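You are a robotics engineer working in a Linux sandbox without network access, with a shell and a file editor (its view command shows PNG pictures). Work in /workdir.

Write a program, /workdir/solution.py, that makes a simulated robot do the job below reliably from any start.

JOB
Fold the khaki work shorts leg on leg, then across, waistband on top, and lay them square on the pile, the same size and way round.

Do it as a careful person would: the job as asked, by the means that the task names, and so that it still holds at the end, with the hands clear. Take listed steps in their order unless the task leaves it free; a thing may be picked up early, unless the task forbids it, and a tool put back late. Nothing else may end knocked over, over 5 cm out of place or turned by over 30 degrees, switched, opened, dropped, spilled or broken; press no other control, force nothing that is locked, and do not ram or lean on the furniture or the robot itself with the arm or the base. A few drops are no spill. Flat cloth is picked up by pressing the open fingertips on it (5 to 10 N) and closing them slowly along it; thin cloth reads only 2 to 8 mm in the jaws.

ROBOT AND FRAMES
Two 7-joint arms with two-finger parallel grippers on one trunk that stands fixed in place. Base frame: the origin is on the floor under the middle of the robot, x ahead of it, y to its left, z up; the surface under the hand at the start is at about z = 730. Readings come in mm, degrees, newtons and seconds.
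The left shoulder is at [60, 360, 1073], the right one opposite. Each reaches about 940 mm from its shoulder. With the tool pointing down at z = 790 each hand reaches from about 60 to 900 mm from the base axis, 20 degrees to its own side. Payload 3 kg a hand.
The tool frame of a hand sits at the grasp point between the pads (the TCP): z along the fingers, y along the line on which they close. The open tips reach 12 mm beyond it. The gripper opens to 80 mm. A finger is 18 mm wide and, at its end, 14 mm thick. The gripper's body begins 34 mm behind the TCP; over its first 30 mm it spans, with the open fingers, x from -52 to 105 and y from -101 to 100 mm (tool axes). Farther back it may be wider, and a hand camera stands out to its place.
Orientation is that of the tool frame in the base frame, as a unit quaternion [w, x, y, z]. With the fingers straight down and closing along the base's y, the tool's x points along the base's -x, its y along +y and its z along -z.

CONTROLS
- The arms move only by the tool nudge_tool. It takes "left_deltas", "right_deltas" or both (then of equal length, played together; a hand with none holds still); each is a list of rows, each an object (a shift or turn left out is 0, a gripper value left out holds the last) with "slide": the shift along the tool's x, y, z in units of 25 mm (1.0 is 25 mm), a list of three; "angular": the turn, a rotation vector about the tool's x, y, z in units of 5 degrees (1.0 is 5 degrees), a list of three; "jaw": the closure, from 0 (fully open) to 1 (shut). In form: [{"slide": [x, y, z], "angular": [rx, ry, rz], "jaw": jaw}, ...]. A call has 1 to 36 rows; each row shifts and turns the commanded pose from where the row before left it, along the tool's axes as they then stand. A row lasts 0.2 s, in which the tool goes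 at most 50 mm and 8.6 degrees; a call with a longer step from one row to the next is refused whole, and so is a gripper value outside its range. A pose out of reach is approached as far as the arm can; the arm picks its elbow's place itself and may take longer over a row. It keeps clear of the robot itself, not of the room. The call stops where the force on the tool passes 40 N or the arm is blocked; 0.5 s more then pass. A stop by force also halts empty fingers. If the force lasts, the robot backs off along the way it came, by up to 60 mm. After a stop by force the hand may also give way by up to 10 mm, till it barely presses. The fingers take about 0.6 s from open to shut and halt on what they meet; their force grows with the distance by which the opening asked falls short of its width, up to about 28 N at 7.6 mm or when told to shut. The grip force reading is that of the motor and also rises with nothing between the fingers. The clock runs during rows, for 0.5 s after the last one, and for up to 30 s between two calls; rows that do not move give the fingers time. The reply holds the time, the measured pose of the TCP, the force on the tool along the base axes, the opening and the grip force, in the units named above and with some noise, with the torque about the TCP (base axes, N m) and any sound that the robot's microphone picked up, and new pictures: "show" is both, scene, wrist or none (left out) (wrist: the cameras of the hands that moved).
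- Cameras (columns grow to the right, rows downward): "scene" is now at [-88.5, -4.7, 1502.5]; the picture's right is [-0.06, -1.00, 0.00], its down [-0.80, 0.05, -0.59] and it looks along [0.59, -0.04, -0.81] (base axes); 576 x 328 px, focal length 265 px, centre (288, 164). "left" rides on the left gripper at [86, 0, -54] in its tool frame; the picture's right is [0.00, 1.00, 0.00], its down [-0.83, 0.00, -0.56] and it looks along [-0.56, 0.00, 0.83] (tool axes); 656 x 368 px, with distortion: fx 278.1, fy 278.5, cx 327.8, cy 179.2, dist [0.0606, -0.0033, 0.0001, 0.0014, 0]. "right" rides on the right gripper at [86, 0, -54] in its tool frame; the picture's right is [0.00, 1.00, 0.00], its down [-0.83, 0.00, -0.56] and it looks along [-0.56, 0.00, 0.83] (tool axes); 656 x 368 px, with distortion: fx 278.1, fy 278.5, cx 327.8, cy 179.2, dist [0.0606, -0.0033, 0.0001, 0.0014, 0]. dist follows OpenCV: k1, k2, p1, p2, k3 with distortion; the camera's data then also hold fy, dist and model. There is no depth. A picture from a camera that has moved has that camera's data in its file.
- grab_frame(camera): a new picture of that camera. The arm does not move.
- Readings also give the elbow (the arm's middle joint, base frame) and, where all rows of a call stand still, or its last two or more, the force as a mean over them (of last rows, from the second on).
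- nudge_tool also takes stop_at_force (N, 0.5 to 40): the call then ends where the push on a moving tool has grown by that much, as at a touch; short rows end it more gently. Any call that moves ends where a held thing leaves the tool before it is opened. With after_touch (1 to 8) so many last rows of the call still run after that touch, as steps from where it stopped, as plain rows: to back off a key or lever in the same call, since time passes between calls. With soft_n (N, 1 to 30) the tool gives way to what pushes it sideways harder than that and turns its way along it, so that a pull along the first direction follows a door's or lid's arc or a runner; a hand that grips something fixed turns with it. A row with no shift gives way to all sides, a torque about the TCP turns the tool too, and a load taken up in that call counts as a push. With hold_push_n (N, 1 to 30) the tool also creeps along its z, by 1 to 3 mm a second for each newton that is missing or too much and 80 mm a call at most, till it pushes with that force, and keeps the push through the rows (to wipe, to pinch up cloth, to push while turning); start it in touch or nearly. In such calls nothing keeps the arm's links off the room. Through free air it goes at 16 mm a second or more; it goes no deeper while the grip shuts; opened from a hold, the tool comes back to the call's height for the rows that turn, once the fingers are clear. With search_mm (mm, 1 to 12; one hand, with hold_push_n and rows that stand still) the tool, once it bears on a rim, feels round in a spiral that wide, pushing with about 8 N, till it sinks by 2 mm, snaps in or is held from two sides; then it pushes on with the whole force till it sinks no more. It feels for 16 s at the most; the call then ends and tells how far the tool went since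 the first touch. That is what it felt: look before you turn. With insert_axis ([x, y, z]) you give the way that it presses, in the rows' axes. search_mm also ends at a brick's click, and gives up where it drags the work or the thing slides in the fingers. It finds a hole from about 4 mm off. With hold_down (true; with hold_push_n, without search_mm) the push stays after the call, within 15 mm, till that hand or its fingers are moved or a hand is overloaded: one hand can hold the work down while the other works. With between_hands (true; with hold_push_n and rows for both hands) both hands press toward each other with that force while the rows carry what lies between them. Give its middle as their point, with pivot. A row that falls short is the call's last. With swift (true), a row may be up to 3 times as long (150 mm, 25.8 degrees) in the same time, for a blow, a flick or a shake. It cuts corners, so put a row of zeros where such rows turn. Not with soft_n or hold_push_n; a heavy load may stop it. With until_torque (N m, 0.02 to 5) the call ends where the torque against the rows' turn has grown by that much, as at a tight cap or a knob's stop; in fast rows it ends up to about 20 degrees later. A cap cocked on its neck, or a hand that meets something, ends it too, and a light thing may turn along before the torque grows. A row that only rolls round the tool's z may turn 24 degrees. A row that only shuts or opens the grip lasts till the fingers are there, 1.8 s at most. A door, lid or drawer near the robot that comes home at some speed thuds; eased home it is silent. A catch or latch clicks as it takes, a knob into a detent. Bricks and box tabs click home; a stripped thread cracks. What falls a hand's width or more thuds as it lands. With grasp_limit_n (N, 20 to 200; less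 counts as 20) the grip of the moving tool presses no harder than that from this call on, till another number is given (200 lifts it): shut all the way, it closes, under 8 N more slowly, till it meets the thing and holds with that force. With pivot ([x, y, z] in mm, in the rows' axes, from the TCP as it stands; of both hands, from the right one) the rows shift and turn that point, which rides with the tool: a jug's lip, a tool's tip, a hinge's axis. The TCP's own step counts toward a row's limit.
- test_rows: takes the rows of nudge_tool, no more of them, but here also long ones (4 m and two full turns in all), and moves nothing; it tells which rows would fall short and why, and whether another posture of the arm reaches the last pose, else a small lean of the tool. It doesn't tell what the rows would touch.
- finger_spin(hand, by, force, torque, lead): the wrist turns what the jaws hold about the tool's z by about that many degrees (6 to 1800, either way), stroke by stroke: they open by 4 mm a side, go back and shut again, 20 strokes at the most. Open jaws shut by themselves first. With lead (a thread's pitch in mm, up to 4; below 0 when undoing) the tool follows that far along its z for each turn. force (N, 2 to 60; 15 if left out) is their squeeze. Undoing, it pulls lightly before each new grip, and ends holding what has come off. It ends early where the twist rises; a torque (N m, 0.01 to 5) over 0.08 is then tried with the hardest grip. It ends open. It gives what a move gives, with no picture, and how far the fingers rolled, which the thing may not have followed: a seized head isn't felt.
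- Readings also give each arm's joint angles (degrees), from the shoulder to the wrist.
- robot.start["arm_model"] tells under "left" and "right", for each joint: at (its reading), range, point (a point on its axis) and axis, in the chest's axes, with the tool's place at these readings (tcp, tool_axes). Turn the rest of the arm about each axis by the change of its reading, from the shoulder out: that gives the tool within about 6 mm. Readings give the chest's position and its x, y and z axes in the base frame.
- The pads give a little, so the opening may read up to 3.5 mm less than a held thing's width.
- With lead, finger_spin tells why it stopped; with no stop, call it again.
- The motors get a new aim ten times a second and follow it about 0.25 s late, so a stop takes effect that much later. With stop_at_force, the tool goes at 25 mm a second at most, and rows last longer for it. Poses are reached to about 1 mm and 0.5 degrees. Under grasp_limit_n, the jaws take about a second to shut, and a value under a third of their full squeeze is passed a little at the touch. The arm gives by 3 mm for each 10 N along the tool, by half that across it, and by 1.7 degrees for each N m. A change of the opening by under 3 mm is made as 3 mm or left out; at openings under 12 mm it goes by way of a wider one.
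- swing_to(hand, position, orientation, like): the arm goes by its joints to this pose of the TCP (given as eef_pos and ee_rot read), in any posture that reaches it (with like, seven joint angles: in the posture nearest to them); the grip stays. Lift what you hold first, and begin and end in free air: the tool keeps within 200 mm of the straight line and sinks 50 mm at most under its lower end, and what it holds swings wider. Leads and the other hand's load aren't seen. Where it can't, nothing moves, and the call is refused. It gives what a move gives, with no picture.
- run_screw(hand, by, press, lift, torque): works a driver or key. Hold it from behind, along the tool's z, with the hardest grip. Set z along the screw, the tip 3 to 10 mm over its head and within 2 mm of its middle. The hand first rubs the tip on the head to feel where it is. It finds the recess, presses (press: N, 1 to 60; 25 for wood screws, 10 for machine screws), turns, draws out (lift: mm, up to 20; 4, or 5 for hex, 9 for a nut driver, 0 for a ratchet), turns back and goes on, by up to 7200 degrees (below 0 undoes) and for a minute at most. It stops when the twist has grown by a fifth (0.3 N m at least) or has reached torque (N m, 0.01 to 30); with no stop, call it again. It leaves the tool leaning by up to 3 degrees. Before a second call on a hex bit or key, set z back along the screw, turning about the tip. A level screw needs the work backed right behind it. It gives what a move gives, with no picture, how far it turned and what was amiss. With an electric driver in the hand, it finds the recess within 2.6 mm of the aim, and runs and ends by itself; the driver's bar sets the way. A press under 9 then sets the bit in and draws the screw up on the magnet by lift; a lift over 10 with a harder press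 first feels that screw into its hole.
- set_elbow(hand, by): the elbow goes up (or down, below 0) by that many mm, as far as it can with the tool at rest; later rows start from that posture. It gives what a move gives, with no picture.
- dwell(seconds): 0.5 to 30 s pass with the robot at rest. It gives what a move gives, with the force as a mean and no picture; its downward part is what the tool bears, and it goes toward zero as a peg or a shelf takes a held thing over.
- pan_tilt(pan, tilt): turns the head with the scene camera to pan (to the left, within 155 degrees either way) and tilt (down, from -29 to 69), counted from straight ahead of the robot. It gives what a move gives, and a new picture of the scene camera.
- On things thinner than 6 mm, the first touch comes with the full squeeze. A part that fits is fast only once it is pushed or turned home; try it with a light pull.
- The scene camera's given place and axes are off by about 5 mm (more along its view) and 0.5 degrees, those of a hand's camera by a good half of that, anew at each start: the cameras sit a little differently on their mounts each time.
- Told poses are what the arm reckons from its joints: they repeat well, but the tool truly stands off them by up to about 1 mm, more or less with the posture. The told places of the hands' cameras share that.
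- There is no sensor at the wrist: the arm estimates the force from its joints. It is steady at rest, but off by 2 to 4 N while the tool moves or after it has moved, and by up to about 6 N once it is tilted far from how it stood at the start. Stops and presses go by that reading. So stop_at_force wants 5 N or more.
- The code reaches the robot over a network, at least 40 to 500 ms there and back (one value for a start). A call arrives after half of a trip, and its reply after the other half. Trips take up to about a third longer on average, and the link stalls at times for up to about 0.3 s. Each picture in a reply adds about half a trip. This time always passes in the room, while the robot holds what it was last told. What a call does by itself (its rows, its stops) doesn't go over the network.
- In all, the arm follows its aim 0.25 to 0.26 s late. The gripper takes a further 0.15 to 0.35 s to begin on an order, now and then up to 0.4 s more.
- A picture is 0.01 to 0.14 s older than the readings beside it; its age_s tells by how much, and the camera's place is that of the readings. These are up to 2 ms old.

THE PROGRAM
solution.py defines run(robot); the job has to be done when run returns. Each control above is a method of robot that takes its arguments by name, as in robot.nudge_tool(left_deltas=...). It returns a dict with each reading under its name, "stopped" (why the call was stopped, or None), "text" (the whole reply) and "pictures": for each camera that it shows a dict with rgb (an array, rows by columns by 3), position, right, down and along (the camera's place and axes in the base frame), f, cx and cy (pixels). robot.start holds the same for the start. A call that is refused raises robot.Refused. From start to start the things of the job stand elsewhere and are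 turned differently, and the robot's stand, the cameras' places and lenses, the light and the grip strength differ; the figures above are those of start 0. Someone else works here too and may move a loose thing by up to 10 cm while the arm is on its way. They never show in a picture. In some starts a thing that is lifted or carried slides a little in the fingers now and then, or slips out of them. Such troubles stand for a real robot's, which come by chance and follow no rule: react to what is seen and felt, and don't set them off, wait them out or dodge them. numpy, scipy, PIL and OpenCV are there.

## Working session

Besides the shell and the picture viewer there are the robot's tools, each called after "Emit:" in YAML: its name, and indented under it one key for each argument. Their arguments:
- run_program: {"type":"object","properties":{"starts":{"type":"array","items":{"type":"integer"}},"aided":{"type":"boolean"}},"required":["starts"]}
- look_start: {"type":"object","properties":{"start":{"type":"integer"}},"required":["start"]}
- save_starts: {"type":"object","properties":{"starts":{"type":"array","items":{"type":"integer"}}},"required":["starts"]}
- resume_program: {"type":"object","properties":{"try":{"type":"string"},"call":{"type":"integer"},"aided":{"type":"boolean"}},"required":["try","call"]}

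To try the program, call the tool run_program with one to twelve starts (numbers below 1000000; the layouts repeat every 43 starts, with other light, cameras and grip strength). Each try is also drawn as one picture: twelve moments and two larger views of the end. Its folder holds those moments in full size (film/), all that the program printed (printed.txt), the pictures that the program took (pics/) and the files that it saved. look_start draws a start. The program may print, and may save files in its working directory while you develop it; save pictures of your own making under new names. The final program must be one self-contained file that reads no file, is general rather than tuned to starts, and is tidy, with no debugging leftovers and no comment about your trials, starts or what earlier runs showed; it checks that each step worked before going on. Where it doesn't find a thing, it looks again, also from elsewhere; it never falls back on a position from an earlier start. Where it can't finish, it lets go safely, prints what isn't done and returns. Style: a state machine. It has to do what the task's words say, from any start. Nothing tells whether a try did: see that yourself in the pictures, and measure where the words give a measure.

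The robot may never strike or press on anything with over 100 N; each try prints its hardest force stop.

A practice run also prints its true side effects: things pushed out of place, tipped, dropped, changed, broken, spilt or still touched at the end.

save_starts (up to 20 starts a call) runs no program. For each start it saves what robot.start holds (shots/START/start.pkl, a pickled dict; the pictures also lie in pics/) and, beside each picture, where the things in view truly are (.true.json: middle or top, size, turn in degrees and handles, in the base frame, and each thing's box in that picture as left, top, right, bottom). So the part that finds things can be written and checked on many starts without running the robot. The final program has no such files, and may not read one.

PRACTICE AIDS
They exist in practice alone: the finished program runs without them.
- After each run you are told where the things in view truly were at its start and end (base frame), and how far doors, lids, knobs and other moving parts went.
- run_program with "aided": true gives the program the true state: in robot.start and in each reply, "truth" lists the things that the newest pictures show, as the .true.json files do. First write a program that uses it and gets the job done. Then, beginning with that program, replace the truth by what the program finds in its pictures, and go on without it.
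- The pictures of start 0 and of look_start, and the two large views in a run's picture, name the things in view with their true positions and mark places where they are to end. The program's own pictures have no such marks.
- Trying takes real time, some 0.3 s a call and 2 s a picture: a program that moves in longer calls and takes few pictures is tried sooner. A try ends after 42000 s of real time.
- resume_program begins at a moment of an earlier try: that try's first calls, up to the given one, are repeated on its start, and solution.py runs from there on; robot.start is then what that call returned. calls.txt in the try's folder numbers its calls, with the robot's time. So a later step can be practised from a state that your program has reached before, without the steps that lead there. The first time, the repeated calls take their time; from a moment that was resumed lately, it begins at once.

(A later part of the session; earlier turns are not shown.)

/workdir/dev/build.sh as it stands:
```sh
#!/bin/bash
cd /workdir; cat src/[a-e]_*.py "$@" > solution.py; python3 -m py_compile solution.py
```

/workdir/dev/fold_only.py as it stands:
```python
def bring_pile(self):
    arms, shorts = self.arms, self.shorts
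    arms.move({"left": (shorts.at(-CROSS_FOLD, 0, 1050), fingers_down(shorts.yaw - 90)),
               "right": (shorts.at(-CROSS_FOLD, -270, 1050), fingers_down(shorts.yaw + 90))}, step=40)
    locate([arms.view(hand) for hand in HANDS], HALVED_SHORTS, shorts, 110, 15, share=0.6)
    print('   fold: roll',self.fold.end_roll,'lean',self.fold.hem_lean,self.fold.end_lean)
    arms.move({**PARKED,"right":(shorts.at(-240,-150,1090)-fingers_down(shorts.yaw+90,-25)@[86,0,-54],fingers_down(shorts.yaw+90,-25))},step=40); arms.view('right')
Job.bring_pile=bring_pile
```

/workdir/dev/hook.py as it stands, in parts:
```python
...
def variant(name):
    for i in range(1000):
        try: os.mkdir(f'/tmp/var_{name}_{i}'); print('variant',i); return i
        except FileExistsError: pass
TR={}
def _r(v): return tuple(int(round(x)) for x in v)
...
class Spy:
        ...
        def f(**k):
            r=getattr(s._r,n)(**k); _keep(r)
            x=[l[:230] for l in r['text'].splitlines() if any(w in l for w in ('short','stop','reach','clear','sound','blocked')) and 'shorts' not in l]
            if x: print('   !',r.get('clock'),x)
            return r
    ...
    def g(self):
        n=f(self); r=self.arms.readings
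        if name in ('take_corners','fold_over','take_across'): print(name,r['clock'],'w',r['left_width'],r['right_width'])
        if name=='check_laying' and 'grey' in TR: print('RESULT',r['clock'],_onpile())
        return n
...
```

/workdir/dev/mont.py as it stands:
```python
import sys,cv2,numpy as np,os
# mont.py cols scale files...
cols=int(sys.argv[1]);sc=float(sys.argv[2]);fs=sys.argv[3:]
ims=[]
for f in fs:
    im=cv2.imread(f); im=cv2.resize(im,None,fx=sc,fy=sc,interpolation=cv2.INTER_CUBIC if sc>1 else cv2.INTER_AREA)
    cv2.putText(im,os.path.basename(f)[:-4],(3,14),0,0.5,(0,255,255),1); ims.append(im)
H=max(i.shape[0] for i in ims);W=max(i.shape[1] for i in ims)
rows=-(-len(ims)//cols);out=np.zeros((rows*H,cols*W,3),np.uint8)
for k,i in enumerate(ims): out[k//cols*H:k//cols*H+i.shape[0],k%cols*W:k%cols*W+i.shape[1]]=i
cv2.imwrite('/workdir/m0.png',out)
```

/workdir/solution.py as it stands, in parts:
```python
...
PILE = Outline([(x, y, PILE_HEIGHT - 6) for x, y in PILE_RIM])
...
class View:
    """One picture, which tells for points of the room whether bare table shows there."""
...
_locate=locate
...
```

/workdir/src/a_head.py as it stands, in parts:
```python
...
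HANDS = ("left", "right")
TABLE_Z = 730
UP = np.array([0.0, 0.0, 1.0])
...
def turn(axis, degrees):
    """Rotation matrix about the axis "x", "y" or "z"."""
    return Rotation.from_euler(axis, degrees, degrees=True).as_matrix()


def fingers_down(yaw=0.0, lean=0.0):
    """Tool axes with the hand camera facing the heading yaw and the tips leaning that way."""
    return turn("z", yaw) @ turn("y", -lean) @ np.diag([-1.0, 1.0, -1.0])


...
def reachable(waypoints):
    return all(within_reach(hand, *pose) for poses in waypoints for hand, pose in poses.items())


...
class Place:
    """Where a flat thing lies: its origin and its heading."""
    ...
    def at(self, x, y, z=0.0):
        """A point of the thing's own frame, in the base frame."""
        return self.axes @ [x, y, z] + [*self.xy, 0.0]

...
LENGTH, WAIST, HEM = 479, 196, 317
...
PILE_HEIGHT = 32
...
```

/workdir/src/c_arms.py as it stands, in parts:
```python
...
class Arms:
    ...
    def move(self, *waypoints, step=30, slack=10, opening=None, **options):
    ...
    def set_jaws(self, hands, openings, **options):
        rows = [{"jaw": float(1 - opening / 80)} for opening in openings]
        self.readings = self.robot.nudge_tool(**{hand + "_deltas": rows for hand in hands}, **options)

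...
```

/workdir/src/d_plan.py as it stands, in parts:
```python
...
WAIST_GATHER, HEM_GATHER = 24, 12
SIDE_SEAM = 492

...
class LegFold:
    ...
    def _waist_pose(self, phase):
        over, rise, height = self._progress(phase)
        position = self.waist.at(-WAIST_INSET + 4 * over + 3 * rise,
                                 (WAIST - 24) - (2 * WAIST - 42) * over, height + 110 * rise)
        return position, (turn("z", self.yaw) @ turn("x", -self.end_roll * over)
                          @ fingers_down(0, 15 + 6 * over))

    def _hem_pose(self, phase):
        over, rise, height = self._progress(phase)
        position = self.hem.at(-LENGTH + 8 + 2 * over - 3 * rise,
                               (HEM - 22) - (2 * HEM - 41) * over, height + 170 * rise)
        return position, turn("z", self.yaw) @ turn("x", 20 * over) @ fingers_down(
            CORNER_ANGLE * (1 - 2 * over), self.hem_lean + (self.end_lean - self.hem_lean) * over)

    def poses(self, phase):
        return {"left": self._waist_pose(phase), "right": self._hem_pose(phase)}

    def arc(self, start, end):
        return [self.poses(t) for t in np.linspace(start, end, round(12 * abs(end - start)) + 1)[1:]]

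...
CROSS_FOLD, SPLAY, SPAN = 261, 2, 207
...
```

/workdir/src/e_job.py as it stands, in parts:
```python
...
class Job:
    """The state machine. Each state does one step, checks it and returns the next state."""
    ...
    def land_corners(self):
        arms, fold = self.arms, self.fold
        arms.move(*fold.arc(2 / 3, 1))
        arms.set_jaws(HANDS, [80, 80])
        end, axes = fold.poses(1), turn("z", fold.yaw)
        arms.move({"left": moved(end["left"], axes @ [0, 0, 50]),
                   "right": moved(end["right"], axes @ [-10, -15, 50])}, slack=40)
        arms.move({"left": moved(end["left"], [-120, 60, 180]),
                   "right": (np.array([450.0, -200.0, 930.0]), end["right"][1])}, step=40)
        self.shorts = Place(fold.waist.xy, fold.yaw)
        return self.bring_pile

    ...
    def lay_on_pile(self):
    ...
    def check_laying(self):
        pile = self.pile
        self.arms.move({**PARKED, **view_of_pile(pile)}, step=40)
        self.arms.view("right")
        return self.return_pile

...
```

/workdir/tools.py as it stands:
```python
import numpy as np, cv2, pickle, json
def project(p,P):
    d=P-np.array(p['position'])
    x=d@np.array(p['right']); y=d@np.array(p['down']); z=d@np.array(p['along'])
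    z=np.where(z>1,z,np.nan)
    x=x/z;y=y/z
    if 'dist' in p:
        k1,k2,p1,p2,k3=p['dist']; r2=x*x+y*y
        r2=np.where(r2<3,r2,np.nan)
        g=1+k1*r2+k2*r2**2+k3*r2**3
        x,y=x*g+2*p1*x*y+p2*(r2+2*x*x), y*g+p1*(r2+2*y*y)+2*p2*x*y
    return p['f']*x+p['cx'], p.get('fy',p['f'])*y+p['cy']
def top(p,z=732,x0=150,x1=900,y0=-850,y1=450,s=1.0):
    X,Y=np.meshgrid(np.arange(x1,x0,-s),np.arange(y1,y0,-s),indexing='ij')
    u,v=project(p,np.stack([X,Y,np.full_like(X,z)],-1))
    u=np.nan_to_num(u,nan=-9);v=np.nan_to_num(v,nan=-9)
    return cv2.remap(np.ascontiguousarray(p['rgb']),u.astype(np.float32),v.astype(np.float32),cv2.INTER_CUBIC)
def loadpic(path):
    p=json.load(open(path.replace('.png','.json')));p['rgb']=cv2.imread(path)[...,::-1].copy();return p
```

Emit:
run_program:
  starts: [3,5,2,9,16,17]
  aided: true

```text
start 3: the program ran to its end; ended at 144 s after 60 calls; force stops 0; side effects: none; picture: runs/028_start3/film.png
truly, at the start (base frame, mm): khaki work shorts middle [533.0, -80.0, 733.0], its own corners (two of the hem, then the upper outer ends) [[279.0, 224.0, 737.0], [312.0, -409.0, 736.0], [785.0, -265.0, 737.0], [763.0, 127.0, 741.0]], the middle of its top edge [775.0, -67.0, 732.0], 100% lying open; folded grey shorts middle [584.0, -673.0, 754.0], turned -93.0 degrees; folded blue shorts middle [575.0, -669.0, 738.0], turned -96.0 degrees
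truly, at the end (base frame, mm): khaki work shorts middle [547.0, -643.0, 772.0], its own corners (two of the hem, then the upper outer ends) [[579.0, -811.0, 764.0], [606.0, -812.0, 766.0], [674.0, -701.0, 764.0], [705.0, -698.0, 777.0]], the middle of its top edge [703.0, -513.0, 768.0], 31% lying open; folded grey shorts middle [592.0, -667.0, 754.0], turned -93.0 degrees; folded blue shorts middle [584.0, -665.0, 738.0], turned -96.0 degrees
take_corners 39.1 w 8.3 2.7
   drag [  0. 130.]
   RIGHT_HEM (767, 107) 8.8 sh 0.88 err (1, 0) moved (29, -15)
fold_over 47.1 w 3.1 2.7
   HALVED_SHORTS (770, 92) 7.2 sh 0.92 TRUE yaw 7.9 at (766, 98) wl-wr (8, 0, 19) hl-hr (13, 3, 10) neck (4, -12, 740) top 757
take_across 107.9 w 6.8 6.8
RESULT 129.6 a -161..115 n -145..160 size 305x276 top 800 C [(-161, -134, 780), (27, -142, 778), (104, 158, 778), (-140, 152, 775)] hl,hr,wr,wl [(-6, -145, 764), (22, -144, 766), (84, -29, 764), (115, -26, 777)] neck (103, 160, 768)
   FULL_PILE NONE
EXC Trouble('the pile was not found') [('return_pile', 599), ('look_at_pile', 526)]

start 5: the program ran to its end; ended at 94 s after 44 calls; force stops 0; side effects: none; picture: runs/028_start5/film.png
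truly, at the start (base frame, mm): khaki work shorts middle [617.0, 83.0, 733.0], its own corners (two of the hem, then the upper outer ends) [[361.0, 385.0, 736.0], [399.0, -248.0, 736.0], [870.0, -100.0, 737.0], [846.0, 292.0, 741.0]], the middle of its top edge [859.0, 98.0, 732.0], 100% lying open; folded grey shorts middle [561.0, -528.0, 754.0], turned -96.0 degrees; folded blue shorts middle [555.0, -521.0, 738.0], turned -99.0 degrees
truly, at the end (base frame, mm): khaki work shorts middle [513.0, -504.0, 773.0], its own corners (two of the hem, then the upper outer ends) [[508.0, -654.0, 767.0], [577.0, -675.0, 767.0], [632.0, -569.0, 764.0], [669.0, -570.0, 778.0]], the middle of its top edge [674.0, -385.0, 770.0], 32% lying open; folded grey shorts middle [561.0, -528.0, 754.0], turned -96.0 degrees; folded blue shorts middle [555.0, -521.0, 738.0], turned -99.0 degrees
take_corners 28.1 w 6.6 3.1
   drag [-25.  45.]
   RIGHT_HEM (823, 191) 11.9 sh 1.00 err (2, -9) moved (44, -26)
fold_over 35.0 w 3.1 3.1
   HALVED_SHORTS (820, 194) 14.1 sh 0.81 TRUE yaw 12.5 at (812, 202) wl-wr (19, -8, 13) hl-hr (30, -20, 13) neck (3, -18, 740) top 759
take_across 65.2 w 6.2 6.8
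RESULT 90.0 a -158..112 n -145..154 size 299x270 top 802 C [(-158, -142, 765), (31, -145, 767), (101, 153, 778), (-144, 147, 782)] hl,hr,wr,wl [(-40, -131, 767), (31, -145, 767), (75, -33, 764), (112, -30, 778)] neck (97, 154, 770)

start 2: the program ran to its end; ended at 126 s after 50 calls; force stops 0; side effects: none; picture: runs/028_start2/film.png
truly, at the start (base frame, mm): khaki work shorts middle [533.0, 20.0, 733.0], its own corners (two of the hem, then the upper outer ends) [[279.0, 324.0, 737.0], [312.0, -309.0, 736.0], [785.0, -165.0, 737.0], [763.0, 227.0, 741.0]], the middle of its top edge [775.0, 33.0, 732.0], 100% lying open; folded grey shorts middle [580.0, -552.0, 754.0], turned -99.0 degrees; folded blue shorts middle [576.0, -544.0, 738.0], turned -102.0 degrees
truly, at the end (base frame, mm): khaki work shorts middle [546.0, -514.0, 774.0], its own corners (two of the hem, then the upper outer ends) [[537.0, -672.0, 764.0], [571.0, -700.0, 763.0], [689.0, -578.0, 764.0], [707.0, -574.0, 785.0]], the middle of its top edge [712.0, -387.0, 760.0], 31% lying open; folded grey shorts middle [581.0, -545.0, 754.0], turned -100.0 degrees; folded blue shorts middle [577.0, -537.0, 738.0], turned -102.0 degrees
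take_corners 39.9 w 3.4 2.8
   drag [ 0. 30.]
   RIGHT_HEM (763, 111) 8.3 sh 0.93 err (4, 5) moved (26, -9)
fold_over 46.4 w 3.1 3.1
   PILE (573, -544) -9.9 sh 0.98 err (-8, 1) 0.1
   HALVED_SHORTS (761, 89) 6.9 sh 0.81 TRUE yaw 7.3 at (761, 96) wl-wr (11, 2, 16) hl-hr (18, 11, 16) neck (3, -7, 739) top 767
take_across 99.3 w 6.2 8.1
RESULT 120.5 a -156..130 n -154..178 size 332x286 top 815 C [(-151, -124, 781), (130, -18, 782), (102, 178, 760), (-156, 127, 798)] hl,hr,wr,wl [(-21, -133, 764), (17, -154, 763), (112, -14, 764), (129, -7, 785)] neck (102, 178, 760)

start 9: the program ran to its end; ended at 102 s after 43 calls; force stops 0; side effects: none; picture: runs/028_start9/film.png
truly, at the start (base frame, mm): khaki work shorts middle [523.0, 127.0, 733.0], its own corners (two of the hem, then the upper outer ends) [[282.0, 442.0, 737.0], [289.0, -192.0, 737.0], [767.0, -68.0, 737.0], [762.0, 324.0, 741.0]], the middle of its top edge [765.0, 130.0, 732.0], 100% lying open
truly, at the end (base frame, mm): khaki work shorts middle [523.0, -490.0, 775.0], its own corners (two of the hem, then the upper outer ends) [[608.0, -635.0, 763.0], [649.0, -635.0, 764.0], [666.0, -500.0, 764.0], [686.0, -473.0, 780.0]], the middle of its top edge [618.0, -314.0, 768.0], 31% lying open; folded grey shorts middle [563.0, -493.0, 754.0], turned -70.0 degrees; folded blue shorts middle [551.0, -483.0, 738.0], turned -73.0 degrees
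take_corners 35.4 w 3.2 3.6
   drag [0. 0.]
   RIGHT_HEM (754, 156) 3.0 sh 1.00 err (-2, -4) moved (10, -4)
fold_over 40.2 w 3.0 3.9
   HALVED_SHORTS (756, 154) 2.8 sh 0.99 TRUE yaw 2.7 at (757, 157) wl-wr (-2, 4, 18) hl-hr (14, 0, 14) neck (0, -9, 744) top 757
take_across 74.5 w 8.2 12.8
RESULT 96.4 a -143..122 n -163..157 size 320x265 top 821 C [(-126, 157, 792), (-143, -139, 783), (32, -163, 764), (115, 154, 776)] hl,hr,wr,wl [(-6, -149, 763), (32, -163, 764), (94, -42, 764), (122, -23, 780)] neck (113, 149, 768)

start 16: the program ran to its end; ended at 102 s after 44 calls; force stops 0; side effects: none; picture: runs/028_start16/film.png
truly, at the start (base frame, mm): khaki work shorts middle [583.0, 120.0, 733.0], its own corners (two of the hem, then the upper outer ends) [[329.0, 424.0, 737.0], [362.0, -209.0, 736.0], [835.0, -65.0, 737.0], [813.0, 327.0, 741.0]], the middle of its top edge [825.0, 133.0, 732.0], 100% lying open; folded grey shorts middle [548.0, -415.0, 754.0], turned -73.0 degrees; folded blue shorts middle [539.0, -407.0, 738.0], turned -76.0 degrees
truly, at the end (base frame, mm): khaki work shorts middle [500.0, -407.0, 772.0], its own corners (two of the hem, then the upper outer ends) [[578.0, -553.0, 764.0], [621.0, -553.0, 763.0], [639.0, -418.0, 764.0], [666.0, -403.0, 777.0]], the middle of its top edge [604.0, -232.0, 767.0], 32% lying open; folded grey shorts middle [548.0, -415.0, 754.0], turned -73.0 degrees; folded blue shorts middle [539.0, -407.0, 738.0], turned -76.0 degrees
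take_corners 35.9 w 5.0 3.2
   drag [-5.  5.]
   RIGHT_HEM (813, 182) 6.9 sh 1.00 err (-1, 5) moved (28, -3)
fold_over 41.9 w 2.9 3.2
   HALVED_SHORTS (813, 173) 6.5 sh 0.95 TRUE yaw 6.8 at (813, 176) wl-wr (5, 1, 17) hl-hr (18, 10, 11) neck (2, -8, 740) top 755
take_across 75.0 w 6.5 7.6
RESULT 98.0 a -150..116 n -153..160 size 313x266 top 804 C [(-131, 155, 782), (-150, -131, 771), (29, -153, 763), (110, 160, 775)] hl,hr,wr,wl [(-12, -141, 764), (29, -153, 763), (86, -29, 764), (116, -23, 777)] neck (107, 159, 767)

start 17: the program ran to its end; ended at 68 s after 34 calls; force stops 2, the hardest at 40 N; side effects: shorts pile was pushed out of place; shorts pile is still touched; picture: runs/028_start17/film.png
truly, at the start (base frame, mm): khaki work shorts middle [533.0, 20.0, 733.0], its own corners (two of the hem, then the upper outer ends) [[279.0, 324.0, 737.0], [312.0, -309.0, 736.0], [785.0, -165.0, 737.0], [763.0, 227.0, 741.0]], the middle of its top edge [775.0, 33.0, 732.0], 100% lying open; folded grey shorts middle [588.0, -574.0, 754.0], turned -112.0 degrees; folded blue shorts middle [594.0, -559.0, 738.0], turned -115.0 degrees
truly, at the end (base frame, mm): khaki work shorts middle [555.0, -81.0, 735.0], its own corners (two of the hem, then the upper outer ends) [[348.0, -282.0, 743.0], [342.0, -273.0, 732.0], [798.0, -87.0, 733.0], [794.0, -107.0, 750.0]], the middle of its top edge [774.0, 76.0, 755.0], 52% lying open; folded grey shorts middle [600.0, -460.0, 753.0], turned -111.0 degrees; folded blue shorts middle [605.0, -447.0, 738.0], turned -114.0 degrees
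take_corners 27.8 w 4.0 2.9
   drag [ 0. 35.]
   RIGHT_HEM (769, 112) 9.1 sh 0.89 err (3, -4) moved (33, -16)
fold_over 34.7 w 3.9 2.9
   ! 51.7 ['stops so far: 1, the hardest at 40 N', 'stopped in row 4 (right hand): the force on the tool passed its limit at 40 N (the readings are from after the stop); the commanded pose is now the measured one']
   ! 56.7 ['stops so far: 1, the hardest at 40 N']
   ! 58.7 ['stops so far: 1, the hardest at 40 N']
   ! 60.6 ['stops so far: 1, the hardest at 40 N']
   ! 63.9 ['stops so far: 1, the hardest at 40 N']
   ! 66.5 ['stops so far: 1, the hardest at 40 N']
   ! 67.6 ['stops so far: 2, the hardest at 40 N', 'stopped in row 3 (right hand): the force on the tool passed its limit at 40 N (the readings are from after the stop); the commanded pose is now the measured one']
EXC Trouble('a move was stopped: stopped in row 3 (right hand): the force on the tool passed its limit at 40 N (the readings are from after the stop); the commanded pose is now the measured one') [('bring_pile', 541), ('move', 251)]
```

```bash
cd /workdir; for s in 3 5 2 9 16; do ls runs/028_start$s/pics | grep png | tail -4 | tr '\n' ' '; echo; done; python3 dev/mont.py 2 1.0 $(ls runs/028_start3/pics/*_right.png | tail -2 | head -1) $(for s in 5 2 9 16; do ls runs/028_start$s/pics/*_right.png | tail -1; done) $(ls runs/028_start17/pics/*_right.png | tail -1)
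```

```text
053_right.png 065_right.png 073_right.png 079_right.png 
034_left.png 035_right.png 047_right.png 056_right.png 
043_left.png 044_right.png 057_right.png 065_right.png 
033_left.png 034_right.png 046_right.png 055_right.png 
035_left.png 036_right.png 048_right.png 057_right.png 
```

View /workdir/m0.png

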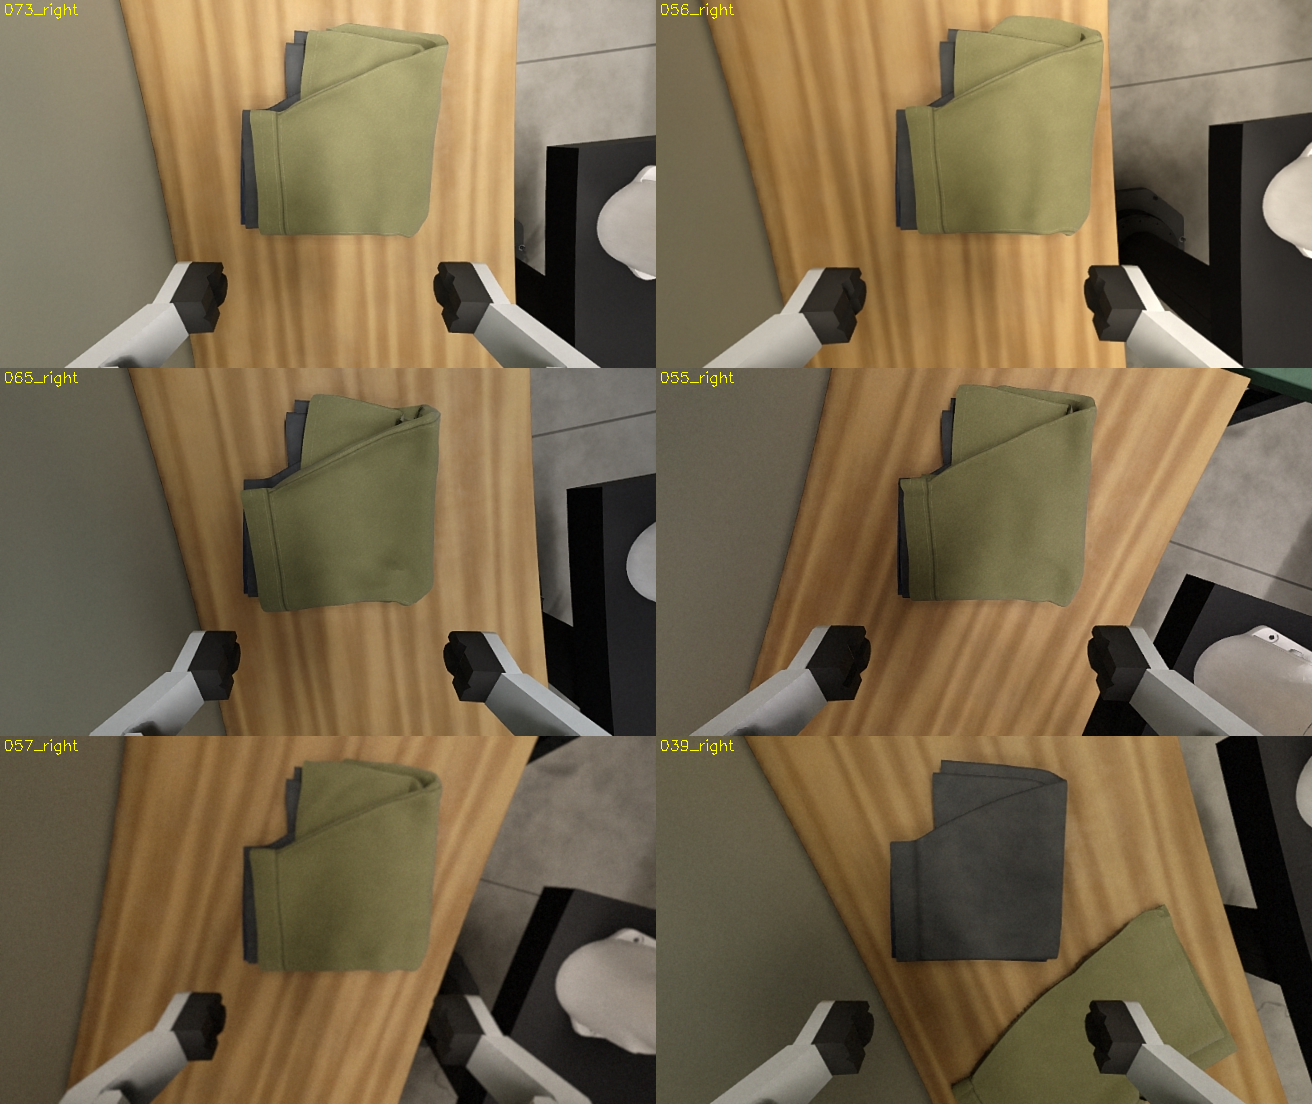

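```bash
cd /workdir; python3 - <<'EOF'
import cv2,numpy as np
ims=[]
for s in (9,2,16):
    im=cv2.imread(f'runs/028_start{s}/film.png'); ims.append(im[615:985])
cv2.imwrite('m0.png',np.vstack(ims))
EOF
cat runs/028_start17/calls.txt | tail -14; cat runs/028_start17/printed.txt | cut -c1-200
```

```text
21 39.3 s nudge_tool
22 40.3 s nudge_tool
23 42.7 s nudge_tool
24 47.2 s nudge_tool
25 47.3 s grab_frame
26 50.4 s nudge_tool
27 51.7 s nudge_tool
28 56.7 s nudge_tool
29 58.7 s nudge_tool
30 60.6 s nudge_tool
31 60.8 s grab_frame
32 63.9 s nudge_tool
33 66.5 s nudge_tool
34 67.6 s nudge_tool
take_corners 27.8 w 4.0 2.9
   drag [ 0. 35.]
   RIGHT_HEM (769, 112) 9.1 sh 0.89 err (3, -4) moved (33, -16)
fold_over 34.7 w 3.9 2.9
   ! 51.7 ['stops so far: 1, the hardest at 40 N', 'stopped in row 4 (right hand): the force on the tool passed its limit at 40 N (the readings are from after the stop); the commanded pose is now the 
   ! 56.7 ['stops so far: 1, the hardest at 40 N']
   ! 58.7 ['stops so far: 1, the hardest at 40 N']
   ! 60.6 ['stops so far: 1, the hardest at 40 N']
   ! 63.9 ['stops so far: 1, the hardest at 40 N']
   ! 66.5 ['stops so far: 1, the hardest at 40 N']
   ! 67.6 ['stops so far: 2, the hardest at 40 N', 'stopped in row 3 (right hand): the force on the tool passed its limit at 40 N (the readings are from after the stop); the commanded pose is now the 
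EXC Trouble('a move was stopped: stopped in row 3 (right hand): the force on the tool passed its limit at 40 N (the readings are from after the stop); the commanded pose is now the measured one') [('b
```

View /workdir/m0.png

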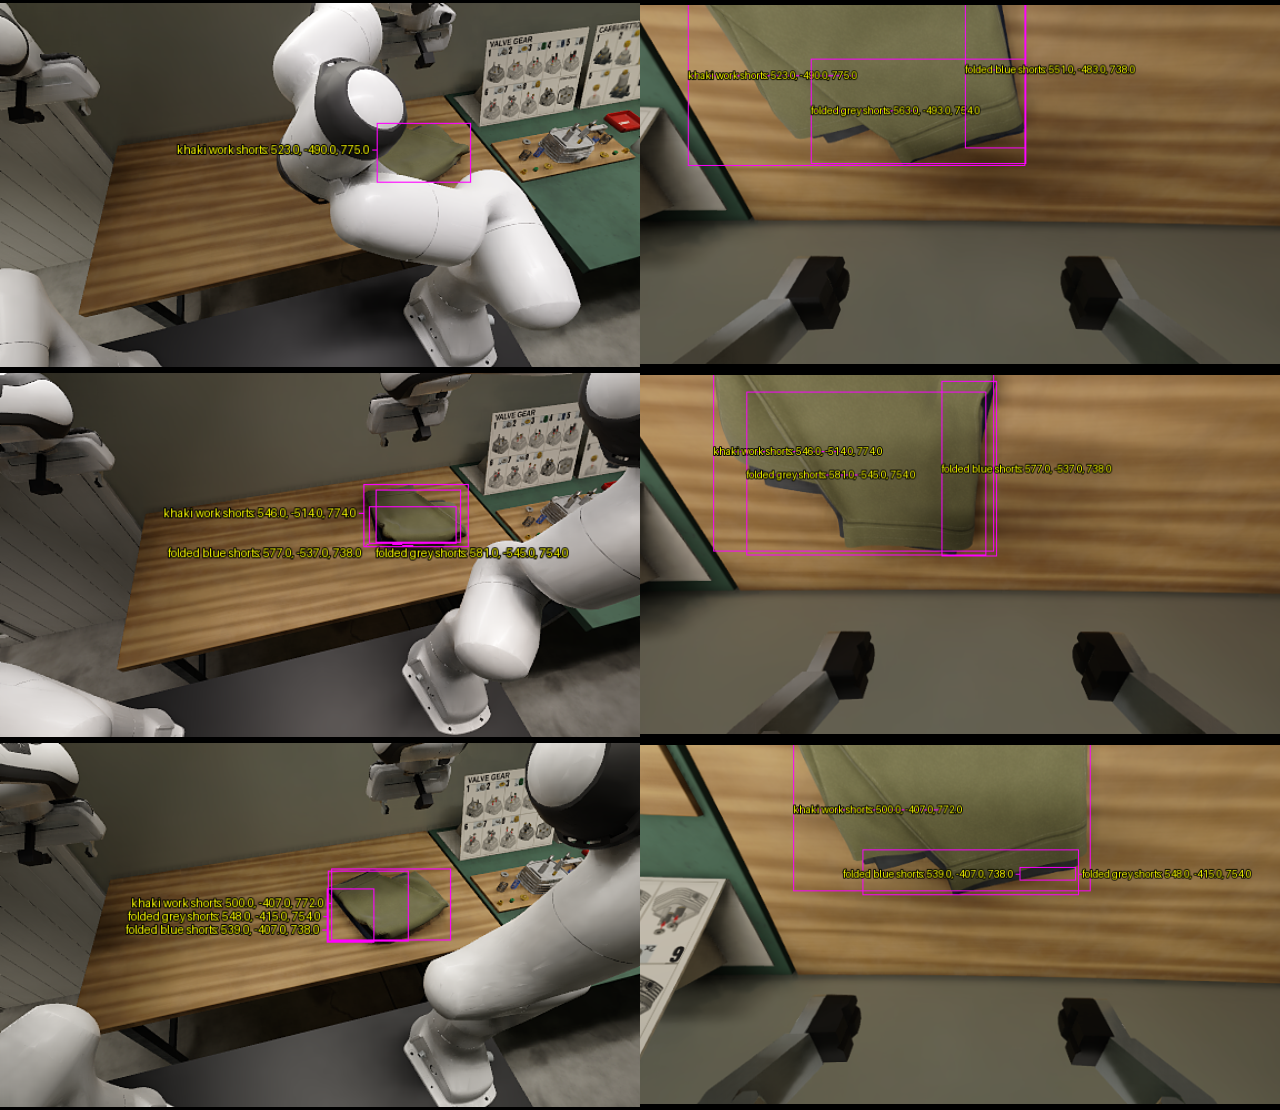

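```bash
cd /workdir; for s in 3 9 2 16; do echo start $s; grep take_across runs/028_start$s/printed.txt; grep -n -B3 -A1 "$(grep take_across runs/028_start$s/printed.txt | cut -d' ' -f2) s" runs/028_start$s/calls.txt | tr '\n' ';'; echo; done
cat > dev/lay_only.py <<'EOF'
import json
V=json.load(open('/workdir/dev/variants.json')) if False else VARIANTS
def laying_path(pile):
    v=CUR
    end = pile.at(v['a'], v['n'], TABLE_Z + PILE_HEIGHT + v['z'])
    path = []
    for height, ahead, skew in v['path']:
        axes = turn("z", pile.yaw - v['splay'] + skew) @ turn("x", -skew)
        left = end + ahead * axes[:, 0] + height * UP
        tilted = axes @ turn("y", -v['tilt'])
        path.append({"left": (left, tilted @ fingers_down(-90, 35)),
                     "right": (left - (SPAN + v['stretch']) * axes[:, 1], tilted @ fingers_down(90))})
    return path
def lay_run(self):
    global CUR
    i=variant(NAME); CUR={**BASE,**VARIANTS[i%len(VARIANTS)]}
    self.robot.grab_frame(camera='scene'); g=TR['grey']; self.pile=self.pile_home=Place(g['centre'],g['yaw']+90)
    print(VARIANTS[i%len(VARIANTS)], reachable(laying_path(self.pile)))
    self.lay_on_pile(); self.check_laying()
    ax=fingers_down(self.pile.yaw+60,20)
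    self.arms.move({'right':(self.pile.at(-60,-150,TABLE_Z+150),fingers_down(self.pile.yaw+180+60,15))},step=40) if 0 else None
Job.run=lay_run
EOF
cat > dev/v1.py <<'EOF'
NAME='lay1'
BASE=dict(a=-95,n=127,z=42,splay=2,tilt=30,stretch=3,path=((215,185,30),(170,155,30),(140,125,25),(110,102,19.5),(80,80,14),(40,40,7),(0,0,0)))
VARIANTS=[dict(path=((215,225,30),(170,195,30),(140,165,25),(110,135,19.5),(80,108,14),(40,65,7),(10,25,1),(0,0,0))),
          dict(path=((215,250,30),(170,220,30),(140,190,25),(110,160,19.5),(80,132,14),(40,90,7),(5,45,1),(-6,0,0)))]
EOF
dev/build.sh dev/hook.py dev/v1.py dev/lay_only.py
```

```text
start 3
take_across 107.9 w 6.8 6.8
44-44 97.7 s nudge_tool;45-45 103.4 s nudge_tool;46-46 104.6 s nudge_tool;47:47 107.9 s nudge_tool;48-48 112.1 s nudge_tool;
start 9
take_across 74.5 w 8.2 12.8
31-31 64.3 s nudge_tool;32-32 70.2 s nudge_tool;33-33 71.3 s nudge_tool;34:34 74.5 s nudge_tool;35-35 78.3 s nudge_tool;
start 2
take_across 99.3 w 6.2 8.1
38-38 84.8 s nudge_tool;39-39 94.6 s nudge_tool;40-40 95.9 s nudge_tool;41:41 99.3 s nudge_tool;42-42 103.4 s nudge_tool;
start 16
take_across 75.0 w 6.5 7.6
32-32 65.8 s nudge_tool;33-33 70.8 s nudge_tool;34-34 71.8 s nudge_tool;35:35 75.0 s nudge_tool;36-36 78.2 s nudge_tool;
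```

Emit:
resume_program:
  try: "028_start3"
  call: 47
  aided: true

```text
start 3: the program ran to its end; ended at 108 s after 1 calls; force stops 0; side effects: shorts pile was pushed out of place; work shorts is still touched; picture: runs/029_start3/film.png
truly, at the start (base frame, mm): khaki work shorts middle [533.0, -80.0, 733.0], its own corners (two of the hem, then the upper outer ends) [[279.0, 224.0, 737.0], [312.0, -409.0, 736.0], [785.0, -265.0, 737.0], [763.0, 127.0, 741.0]], the middle of its top edge [775.0, -67.0, 732.0], 100% lying open; folded grey shorts middle [584.0, -673.0, 754.0], turned -93.0 degrees; folded blue shorts middle [575.0, -669.0, 738.0], turned -96.0 degrees
truly, at the end (base frame, mm): khaki work shorts middle [521.0, -81.0, 941.0], its own corners (two of the hem, then the upper outer ends) [[505.0, -256.0, 882.0], [515.0, -239.0, 850.0], [519.0, -120.0, 791.0], [548.0, -131.0, 799.0]], the middle of its top edge [532.0, 49.0, 802.0], 8% lying open
variant 0
EXC KeyError('grey') []
```

Emit:
resume_program:
  try: "028_start3"
  call: 47
  aided: true

```text
start 3: the program ran to its end; ended at 108 s after 1 calls; force stops 0; side effects: shorts pile was pushed out of place; work shorts is still touched; picture: runs/030_start3/film.png
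truly, at the start (base frame, mm): khaki work shorts middle [533.0, -80.0, 733.0], its own corners (two of the hem, then the upper outer ends) [[279.0, 224.0, 737.0], [312.0, -409.0, 736.0], [785.0, -265.0, 737.0], [763.0, 127.0, 741.0]], the middle of its top edge [775.0, -67.0, 732.0], 100% lying open; folded grey shorts middle [584.0, -673.0, 754.0], turned -93.0 degrees; folded blue shorts middle [575.0, -669.0, 738.0], turned -96.0 degrees
truly, at the end (base frame, mm): khaki work shorts middle [521.0, -81.0, 941.0], its own corners (two of the hem, then the upper outer ends) [[505.0, -256.0, 882.0], [515.0, -239.0, 850.0], [519.0, -120.0, 791.0], [548.0, -131.0, 799.0]], the middle of its top edge [532.0, 49.0, 802.0], 8% lying open
variant 1
EXC KeyError('grey') []
```

Emit:
resume_program:
  try: "028_start9"
  call: 34
  aided: true

```text
start 9: the program ran to its end; ended at 75 s after 1 calls; force stops 0; side effects: work shorts is still touched; picture: runs/031_start9/film.png
truly, at the start (base frame, mm): khaki work shorts middle [523.0, 127.0, 733.0], its own corners (two of the hem, then the upper outer ends) [[282.0, 442.0, 737.0], [289.0, -192.0, 737.0], [767.0, -68.0, 737.0], [762.0, 324.0, 741.0]], the middle of its top edge [765.0, 130.0, 732.0], 100% lying open
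truly, at the end (base frame, mm): khaki work shorts middle [494.0, 2.0, 936.0], its own corners (two of the hem, then the upper outer ends) [[449.0, -156.0, 869.0], [476.0, -154.0, 839.0], [497.0, -46.0, 785.0], [519.0, -45.0, 802.0]], the middle of its top edge [546.0, 118.0, 802.0], 8% lying open
variant 2
EXC KeyError('grey') []
```

Emit:
resume_program:
  try: "028_start9"
  call: 34
  aided: true

```text
start 9: the program ran to its end; ended at 75 s after 1 calls; force stops 0; side effects: work shorts is still touched; picture: runs/032_start9/film.png
truly, at the start (base frame, mm): khaki work shorts middle [523.0, 127.0, 733.0], its own corners (two of the hem, then the upper outer ends) [[282.0, 442.0, 737.0], [289.0, -192.0, 737.0], [767.0, -68.0, 737.0], [762.0, 324.0, 741.0]], the middle of its top edge [765.0, 130.0, 732.0], 100% lying open
truly, at the end (base frame, mm): khaki work shorts middle [494.0, 2.0, 936.0], its own corners (two of the hem, then the upper outer ends) [[449.0, -156.0, 869.0], [476.0, -154.0, 839.0], [497.0, -46.0, 785.0], [519.0, -45.0, 802.0]], the middle of its top edge [546.0, 118.0, 802.0], 8% lying open
variant 3
EXC KeyError('grey') []
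```

```bash
cd /workdir; cat > dev/pile_of.py <<'EOF'
import sys,glob; sys.path[:0]=['/workdir']
from tools import loadpic
from solution import *
import solution
for d in sys.argv[1:]:
    fs=sorted(glob.glob(f'runs/{d}/pics/*.png')); i=[k for k,f in enumerate(fs) if 'left' in f][-1]
    p=loadpic(fs[i-1]); c=np.array(p['position'])
    P=solution._locate([View(p,True)],PILE,Place(c,math.degrees(math.atan2(p['right'][1],p['right'][0]))+180),110,25,0.6)
    print(d,fs[i-1],P.xy.round(1),round((P.yaw+180)%360-180,1))
EOF
python3 dev/pile_of.py 028_start3 028_start9 028_start2 028_start16
```

```text
028_start3 runs/028_start3/pics/049_right.png [ 554.  -556.4] -6.1
028_start9 runs/028_start9/pics/031_right.png [ 563.  -493.5] 19.4
028_start2 runs/028_start2/pics/041_right.png [ 572.6 -543.8] -9.9
028_start16 runs/028_start16/pics/033_right.png [ 545.7 -413.9] 15.5
```

```bash
cd /workdir; python3 - <<'EOF'
p='dev/lay_only.py'; s=open(p).read()
s=s.replace("import json\nV=json.load(open('/workdir/dev/variants.json')) if False else VARIANTS\n","PILES={107.9:((554,-556.4),-6.1),74.5:((563,-493.5),19.4),99.3:((581,-545),-9.9),75.0:((545.7,-413.9),15.5)}\n")
s=s.replace("self.robot.grab_frame(camera='scene'); g=TR['grey']; self.pile=self.pile_home=Place(g['centre'],g['yaw']+90)","self.pile=self.pile_home=Place(*PILES[min(PILES,key=lambda t:abs(t-self.robot.start['clock']))])")
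s=s[:s.index("    ax=fingers_down")]+"Job.run=lay_run\n"
open(p,'w').write(s)
EOF
dev/build.sh dev/hook.py dev/v1.py dev/lay_only.py
```

```text
(no output)
```

Emit:
resume_program:
  try: "028_start3"
  call: 47
  aided: true

```text
start 3: the program ran to its end; ended at 116 s after 3 calls; force stops 0; side effects: shorts pile was pushed out of place; work shorts is still touched; picture: runs/033_start3/film.png
truly, at the start (base frame, mm): khaki work shorts middle [533.0, -80.0, 733.0], its own corners (two of the hem, then the upper outer ends) [[279.0, 224.0, 737.0], [312.0, -409.0, 736.0], [785.0, -265.0, 737.0], [763.0, 127.0, 741.0]], the middle of its top edge [775.0, -67.0, 732.0], 100% lying open; folded grey shorts middle [584.0, -673.0, 754.0], turned -93.0 degrees; folded blue shorts middle [575.0, -669.0, 738.0], turned -96.0 degrees
truly, at the end (base frame, mm): khaki work shorts middle [634.0, -523.0, 835.0], its own corners (two of the hem, then the upper outer ends) [[609.0, -687.0, 788.0], [624.0, -688.0, 765.0], [714.0, -589.0, 732.0], [734.0, -586.0, 741.0]], the middle of its top edge [728.0, -403.0, 739.0], 17% lying open; folded grey shorts middle [556.0, -557.0, 754.0], turned -96.0 degrees; folded blue shorts middle [549.0, -552.0, 738.0], turned -99.0 degrees
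variant 4
{'path': ((215, 225, 30), (170, 195, 30), (140, 165, 25), (110, 135, 19.5), (80, 108, 14), (40, 65, 7), (10, 25, 1), (0, 0, 0))} False
   ! 115.8 ['left hand out of reach, approached as far as the arm can: row 14 (row 14: the arm is stretched; short by 11.0 mm and 2.0 degrees)']
EXC Trouble('the left hand did not get to [ 473. -420.  804.]') [('lay_on_pile', 568), ('move', 254)]
```

```bash
cd /workdir; python3 - <<'EOF'
p='src/d_plan.py'; s=open(p).read()
s=s.replace("-LENGTH + 8 + 2 * over - 3 * rise,\n                               (HEM - 22) - (2 * HEM - 41) * over","-LENGTH + 8 - 3 * rise,\n                               (HEM - 22) - (2 * HEM - 46) * over")
s=s.replace("SIDE_SEAM = 492","SIDE_SEAM = 484")
s=s.replace("(WAIST - 24) - (2 * WAIST - 42) * over, height + 110 * rise)","(WAIST - 24) - (2 * WAIST - 42) * over,\n                                 height + 110 * rise + 0.4 * self.end_roll * over)")
open(p,'w').write(s)
p='src/e_job.py'; s=open(p).read()
s=s.replace("""        arms.move(*fold.arc(2 / 3, 1))
        arms.set_jaws(HANDS, [80, 80])
""","""        arms.move(*fold.arc(2 / 3, 1))
        return self.release_corners

    def release_corners(self):
        arms, fold = self.arms, self.fold
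        arms.set_jaws(HANDS, [40, 40])
""")
s=s.replace("""["right"][1])}, step=40)
        self.shorts = Place""","""["right"][1])}, step=40, opening=80)
        self.shorts = Place""")
open(p,'w').write(s)
EOF
cat >> dev/fold_only.py <<'EOF'
def _rel(self,tag):
    self.robot.grab_frame(camera='right'); hl,hr,wr,wl=np.array(TR['khaki']['own_corners']); f=self.fold; e=f.poses(1); A=turn('z',f.yaw)
    print('  ',tag,'wl,wr-hand',_r((wl-e['left'][0])@A),_r((wr-e['left'][0])@A)[:2],'hl,hr-hand',_r((hl-e['right'][0])@A),_r((hr-e['right'][0])@A)[:2])
_rc=Job.release_corners
def release_corners(self):
    _rel(self,'held'); n=_rc(self); _rel(self,'free'); return n
Job.release_corners=release_corners
EOF
dev/build.sh dev/hook.py dev/fold_only.py
```

```text
(no output)
```

Emit:
run_program:
  starts: [5,17,2,0,10,13]
  aided: true

```text
start 5: the program ran to its end; ended at 52 s after 30 calls; force stops 0; side effects: none; picture: runs/034_start5/film.png
truly, at the start (base frame, mm): khaki work shorts middle [617.0, 83.0, 733.0], its own corners (two of the hem, then the upper outer ends) [[361.0, 385.0, 736.0], [399.0, -248.0, 736.0], [870.0, -100.0, 737.0], [846.0, 292.0, 741.0]], the middle of its top edge [859.0, 98.0, 732.0], 100% lying open; folded grey shorts middle [561.0, -528.0, 754.0], turned -96.0 degrees; folded blue shorts middle [555.0, -521.0, 738.0], turned -99.0 degrees
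truly, at the end (base frame, mm): khaki work shorts middle [618.0, -6.0, 736.0], its own corners (two of the hem, then the upper outer ends) [[429.0, -204.0, 756.0], [413.0, -208.0, 732.0], [854.0, -16.0, 733.0], [868.0, -22.0, 746.0]], the middle of its top edge [831.0, 166.0, 742.0], 50% lying open
take_corners 29.1 w 6.2 3.3
   drag [-25.  45.]
   RIGHT_HEM (821, 190) 11.5 sh 0.96 err (2, -8) moved (40, -25)
fold_over 35.5 w 3.3 3.1
   held wl,wr-hand (30, 2, 1) (23, -17) hl,hr-hand (2, 5, -11) (-9, -16)
   free wl,wr-hand (36, -26, -19) (23, -17) hl,hr-hand (9, -14, -4) (-8, -16)
   HALVED_SHORTS (835, 174) 8.7 sh 0.93 TRUE yaw 9.4 at (822, 177) wl-wr (13, -8, 13) hl-hr (16, 1, 24) neck (7, -13, 742) top 762
   fold: roll 12 lean 21 0

start 17: the program ran to its end; ended at 51 s after 30 calls; force stops 0; side effects: none; picture: runs/034_start17/film.png
truly, at the start (base frame, mm): khaki work shorts middle [533.0, 20.0, 733.0], its own corners (two of the hem, then the upper outer ends) [[279.0, 324.0, 737.0], [312.0, -309.0, 736.0], [785.0, -165.0, 737.0], [763.0, 227.0, 741.0]], the middle of its top edge [775.0, 33.0, 732.0], 100% lying open; folded grey shorts middle [588.0, -574.0, 754.0], turned -112.0 degrees; folded blue shorts middle [594.0, -559.0, 738.0], turned -115.0 degrees
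truly, at the end (base frame, mm): khaki work shorts middle [556.0, -73.0, 735.0], its own corners (two of the hem, then the upper outer ends) [[353.0, -268.0, 749.0], [345.0, -274.0, 732.0], [801.0, -85.0, 733.0], [794.0, -97.0, 752.0]], the middle of its top edge [775.0, 87.0, 753.0], 51% lying open
take_corners 28.2 w 4.6 3.1
   drag [ 0. 35.]
   RIGHT_HEM (772, 111) 8.9 sh 0.86 err (3, -3) moved (34, -16)
fold_over 34.5 w 3.8 3.1
   held wl,wr-hand (22, 6, -2) (34, -16) hl,hr-hand (-2, 6, -8) (-10, -20)
   free wl,wr-hand (25, -27, -8) (34, -16) hl,hr-hand (-1, -17, -11) (-10, -21)
   HALVED_SHORTS (776, 97) 7.0 sh 0.98 TRUE yaw 8.3 at (773, 109) wl-wr (-9, -11, 19) hl-hr (9, 5, 17) neck (-1, -22, 753) top 756
   fold: roll 0 lean -6 -6

start 2: the program ran to its end; ended at 58 s after 30 calls; force stops 0; side effects: none; picture: runs/034_start2/film.png
truly, at the start (base frame, mm): khaki work shorts middle [533.0, 20.0, 733.0], its own corners (two of the hem, then the upper outer ends) [[279.0, 324.0, 737.0], [312.0, -309.0, 736.0], [785.0, -165.0, 737.0], [763.0, 227.0, 741.0]], the middle of its top edge [775.0, 33.0, 732.0], 100% lying open; folded grey shorts middle [580.0, -552.0, 754.0], turned -99.0 degrees; folded blue shorts middle [576.0, -544.0, 738.0], turned -102.0 degrees
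truly, at the end (base frame, mm): khaki work shorts middle [545.0, -74.0, 736.0], its own corners (two of the hem, then the upper outer ends) [[333.0, -249.0, 747.0], [331.0, -277.0, 734.0], [786.0, -97.0, 734.0], [788.0, -98.0, 751.0]], the middle of its top edge [765.0, 89.0, 740.0], 50% lying open
take_corners 31.3 w 3.1 2.5
   drag [ 0. 30.]
   RIGHT_HEM (761, 113) 8.6 sh 0.91 err (4, 5) moved (26, -10)
fold_over 37.9 w 3.1 2.5
   held wl,wr-hand (26, 4, 0) (26, -16) hl,hr-hand (0, 5, -8) (-12, -29)
   free wl,wr-hand (27, -18, -9) (26, -17) hl,hr-hand (-7, -1, -13) (-12, -29)
   HALVED_SHORTS (758, 92) 6.7 sh 0.89 TRUE yaw 7.4 at (761, 97) wl-wr (2, -1, 17) hl-hr (6, 28, 13) neck (3, -9, 740) top 763
   fold: roll 0 lean -6 -10

start 0: the program ran to its end; ended at 62 s after 30 calls; force stops 0; side effects: none; picture: runs/034_start0/film.png
truly, at the start (base frame, mm): khaki work shorts middle [533.0, -30.0, 733.0], its own corners (two of the hem, then the upper outer ends) [[279.0, 274.0, 737.0], [312.0, -359.0, 736.0], [785.0, -215.0, 737.0], [764.0, 177.0, 741.0]], the middle of its top edge [775.0, -17.0, 732.0], 100% lying open; folded grey shorts middle [455.0, -535.0, 754.0], turned -89.0 degrees; folded blue shorts middle [447.0, -537.0, 738.0], turned -92.0 degrees
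truly, at the end (base frame, mm): khaki work shorts middle [546.0, -83.0, 736.0], its own corners (two of the hem, then the upper outer ends) [[340.0, -265.0, 745.0], [333.0, -288.0, 733.0], [788.0, -113.0, 734.0], [787.0, -102.0, 752.0]], the middle of its top edge [769.0, 75.0, 736.0], 51% lying open
take_corners 37.4 w 8.2 2.7
   drag [ 0. 70.]
   RIGHT_HEM (766, 88) 7.8 sh 0.86 err (2, -2) moved (25, -17)
fold_over 44.3 w 3.0 2.7
   held wl,wr-hand (31, 3, -1) (32, -30) hl,hr-hand (0, 3, -8) (-10, -21)
   free wl,wr-hand (32, -20, -8) (31, -31) hl,hr-hand (1, 0, -15) (-10, -21)
   HALVED_SHORTS (762, 88) 7.5 sh 0.96 TRUE yaw 6.9 at (765, 82) wl-wr (0, 11, 18) hl-hr (10, 22, 12) neck (4, -7, 736) top 761
   fold: roll 0 lean -6 -10

start 10: the program ran to its end; ended at 56 s after 30 calls; force stops 0; side effects: none; picture: runs/034_start10/film.png
truly, at the start (base frame, mm): khaki work shorts middle [577.0, 69.0, 733.0], its own corners (two of the hem, then the upper outer ends) [[326.0, 375.0, 737.0], [353.0, -258.0, 736.0], [827.0, -118.0, 737.0], [809.0, 274.0, 741.0]], the middle of its top edge [819.0, 80.0, 732.0], 100% lying open; folded grey shorts middle [568.0, -570.0, 754.0], turned -100.0 degrees; folded blue shorts middle [564.0, -561.0, 738.0], turned -103.0 degrees
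truly, at the end (base frame, mm): khaki work shorts middle [589.0, -3.0, 736.0], its own corners (two of the hem, then the upper outer ends) [[378.0, -188.0, 746.0], [377.0, -205.0, 733.0], [833.0, -30.0, 735.0], [825.0, -30.0, 751.0]], the middle of its top edge [813.0, 156.0, 743.0], 50% lying open
take_corners 32.3 w 5.5 3.1
   drag [ 0. 50.]
   RIGHT_HEM (806, 170) 8.2 sh 1.00 err (1, -7) moved (30, -18)
fold_over 38.9 w 3.1 2.9
   held wl,wr-hand (23, 2, 0) (34, -23) hl,hr-hand (2, 1, -7) (-7, -17)
   free wl,wr-hand (26, -23, -9) (33, -24) hl,hr-hand (-4, 0, -14) (-7, -17)
   HALVED_SHORTS (806, 161) 6.9 sh 0.97 TRUE yaw 6.8 at (810, 165) wl-wr (-8, 1, 16) hl-hr (3, 17, 13) neck (2, -9, 743) top 761
   fold: roll 0 lean 17 0

start 13: the program ran to its end; ended at 56 s after 29 calls; force stops 0; side effects: none; picture: runs/034_start13/film.png
truly, at the start (base frame, mm): khaki work shorts middle [528.0, 119.0, 733.0], its own corners (two of the hem, then the upper outer ends) [[266.0, 416.0, 736.0], [316.0, -216.0, 736.0], [785.0, -60.0, 737.0], [753.0, 332.0, 741.0]], the middle of its top edge [769.0, 138.0, 732.0], 100% lying open; folded grey shorts middle [552.0, -502.0, 754.0], turned -74.0 degrees; folded blue shorts middle [543.0, -494.0, 738.0], turned -77.0 degrees
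truly, at the end (base frame, mm): khaki work shorts middle [538.0, 0.0, 736.0], its own corners (two of the hem, then the upper outer ends) [[330.0, -179.0, 746.0], [325.0, -203.0, 734.0], [784.0, -26.0, 735.0], [776.0, -27.0, 751.0]], the middle of its top edge [763.0, 158.0, 743.0], 51% lying open
take_corners 35.1 w 5.8 2.9
   drag [0. 0.]
   RIGHT_HEM (760, 172) 7.6 sh 1.00 err (2, -2) moved (12, -5)
fold_over 39.9 w 3.2 2.9
   held wl,wr-hand (27, 2, 0) (35, -23) hl,hr-hand (-1, 3, -6) (-9, -21)
   free wl,wr-hand (27, -24, -9) (35, -24) hl,hr-hand (-1, 2, -14) (-9, -21)
   HALVED_SHORTS (756, 167) 6.6 sh 0.97 TRUE yaw 6.9 at (760, 169) wl-wr (-8, 0, 16) hl-hr (8, 23, 12) neck (1, -11, 743) top 760
   fold: roll 0 lean 12 0
```

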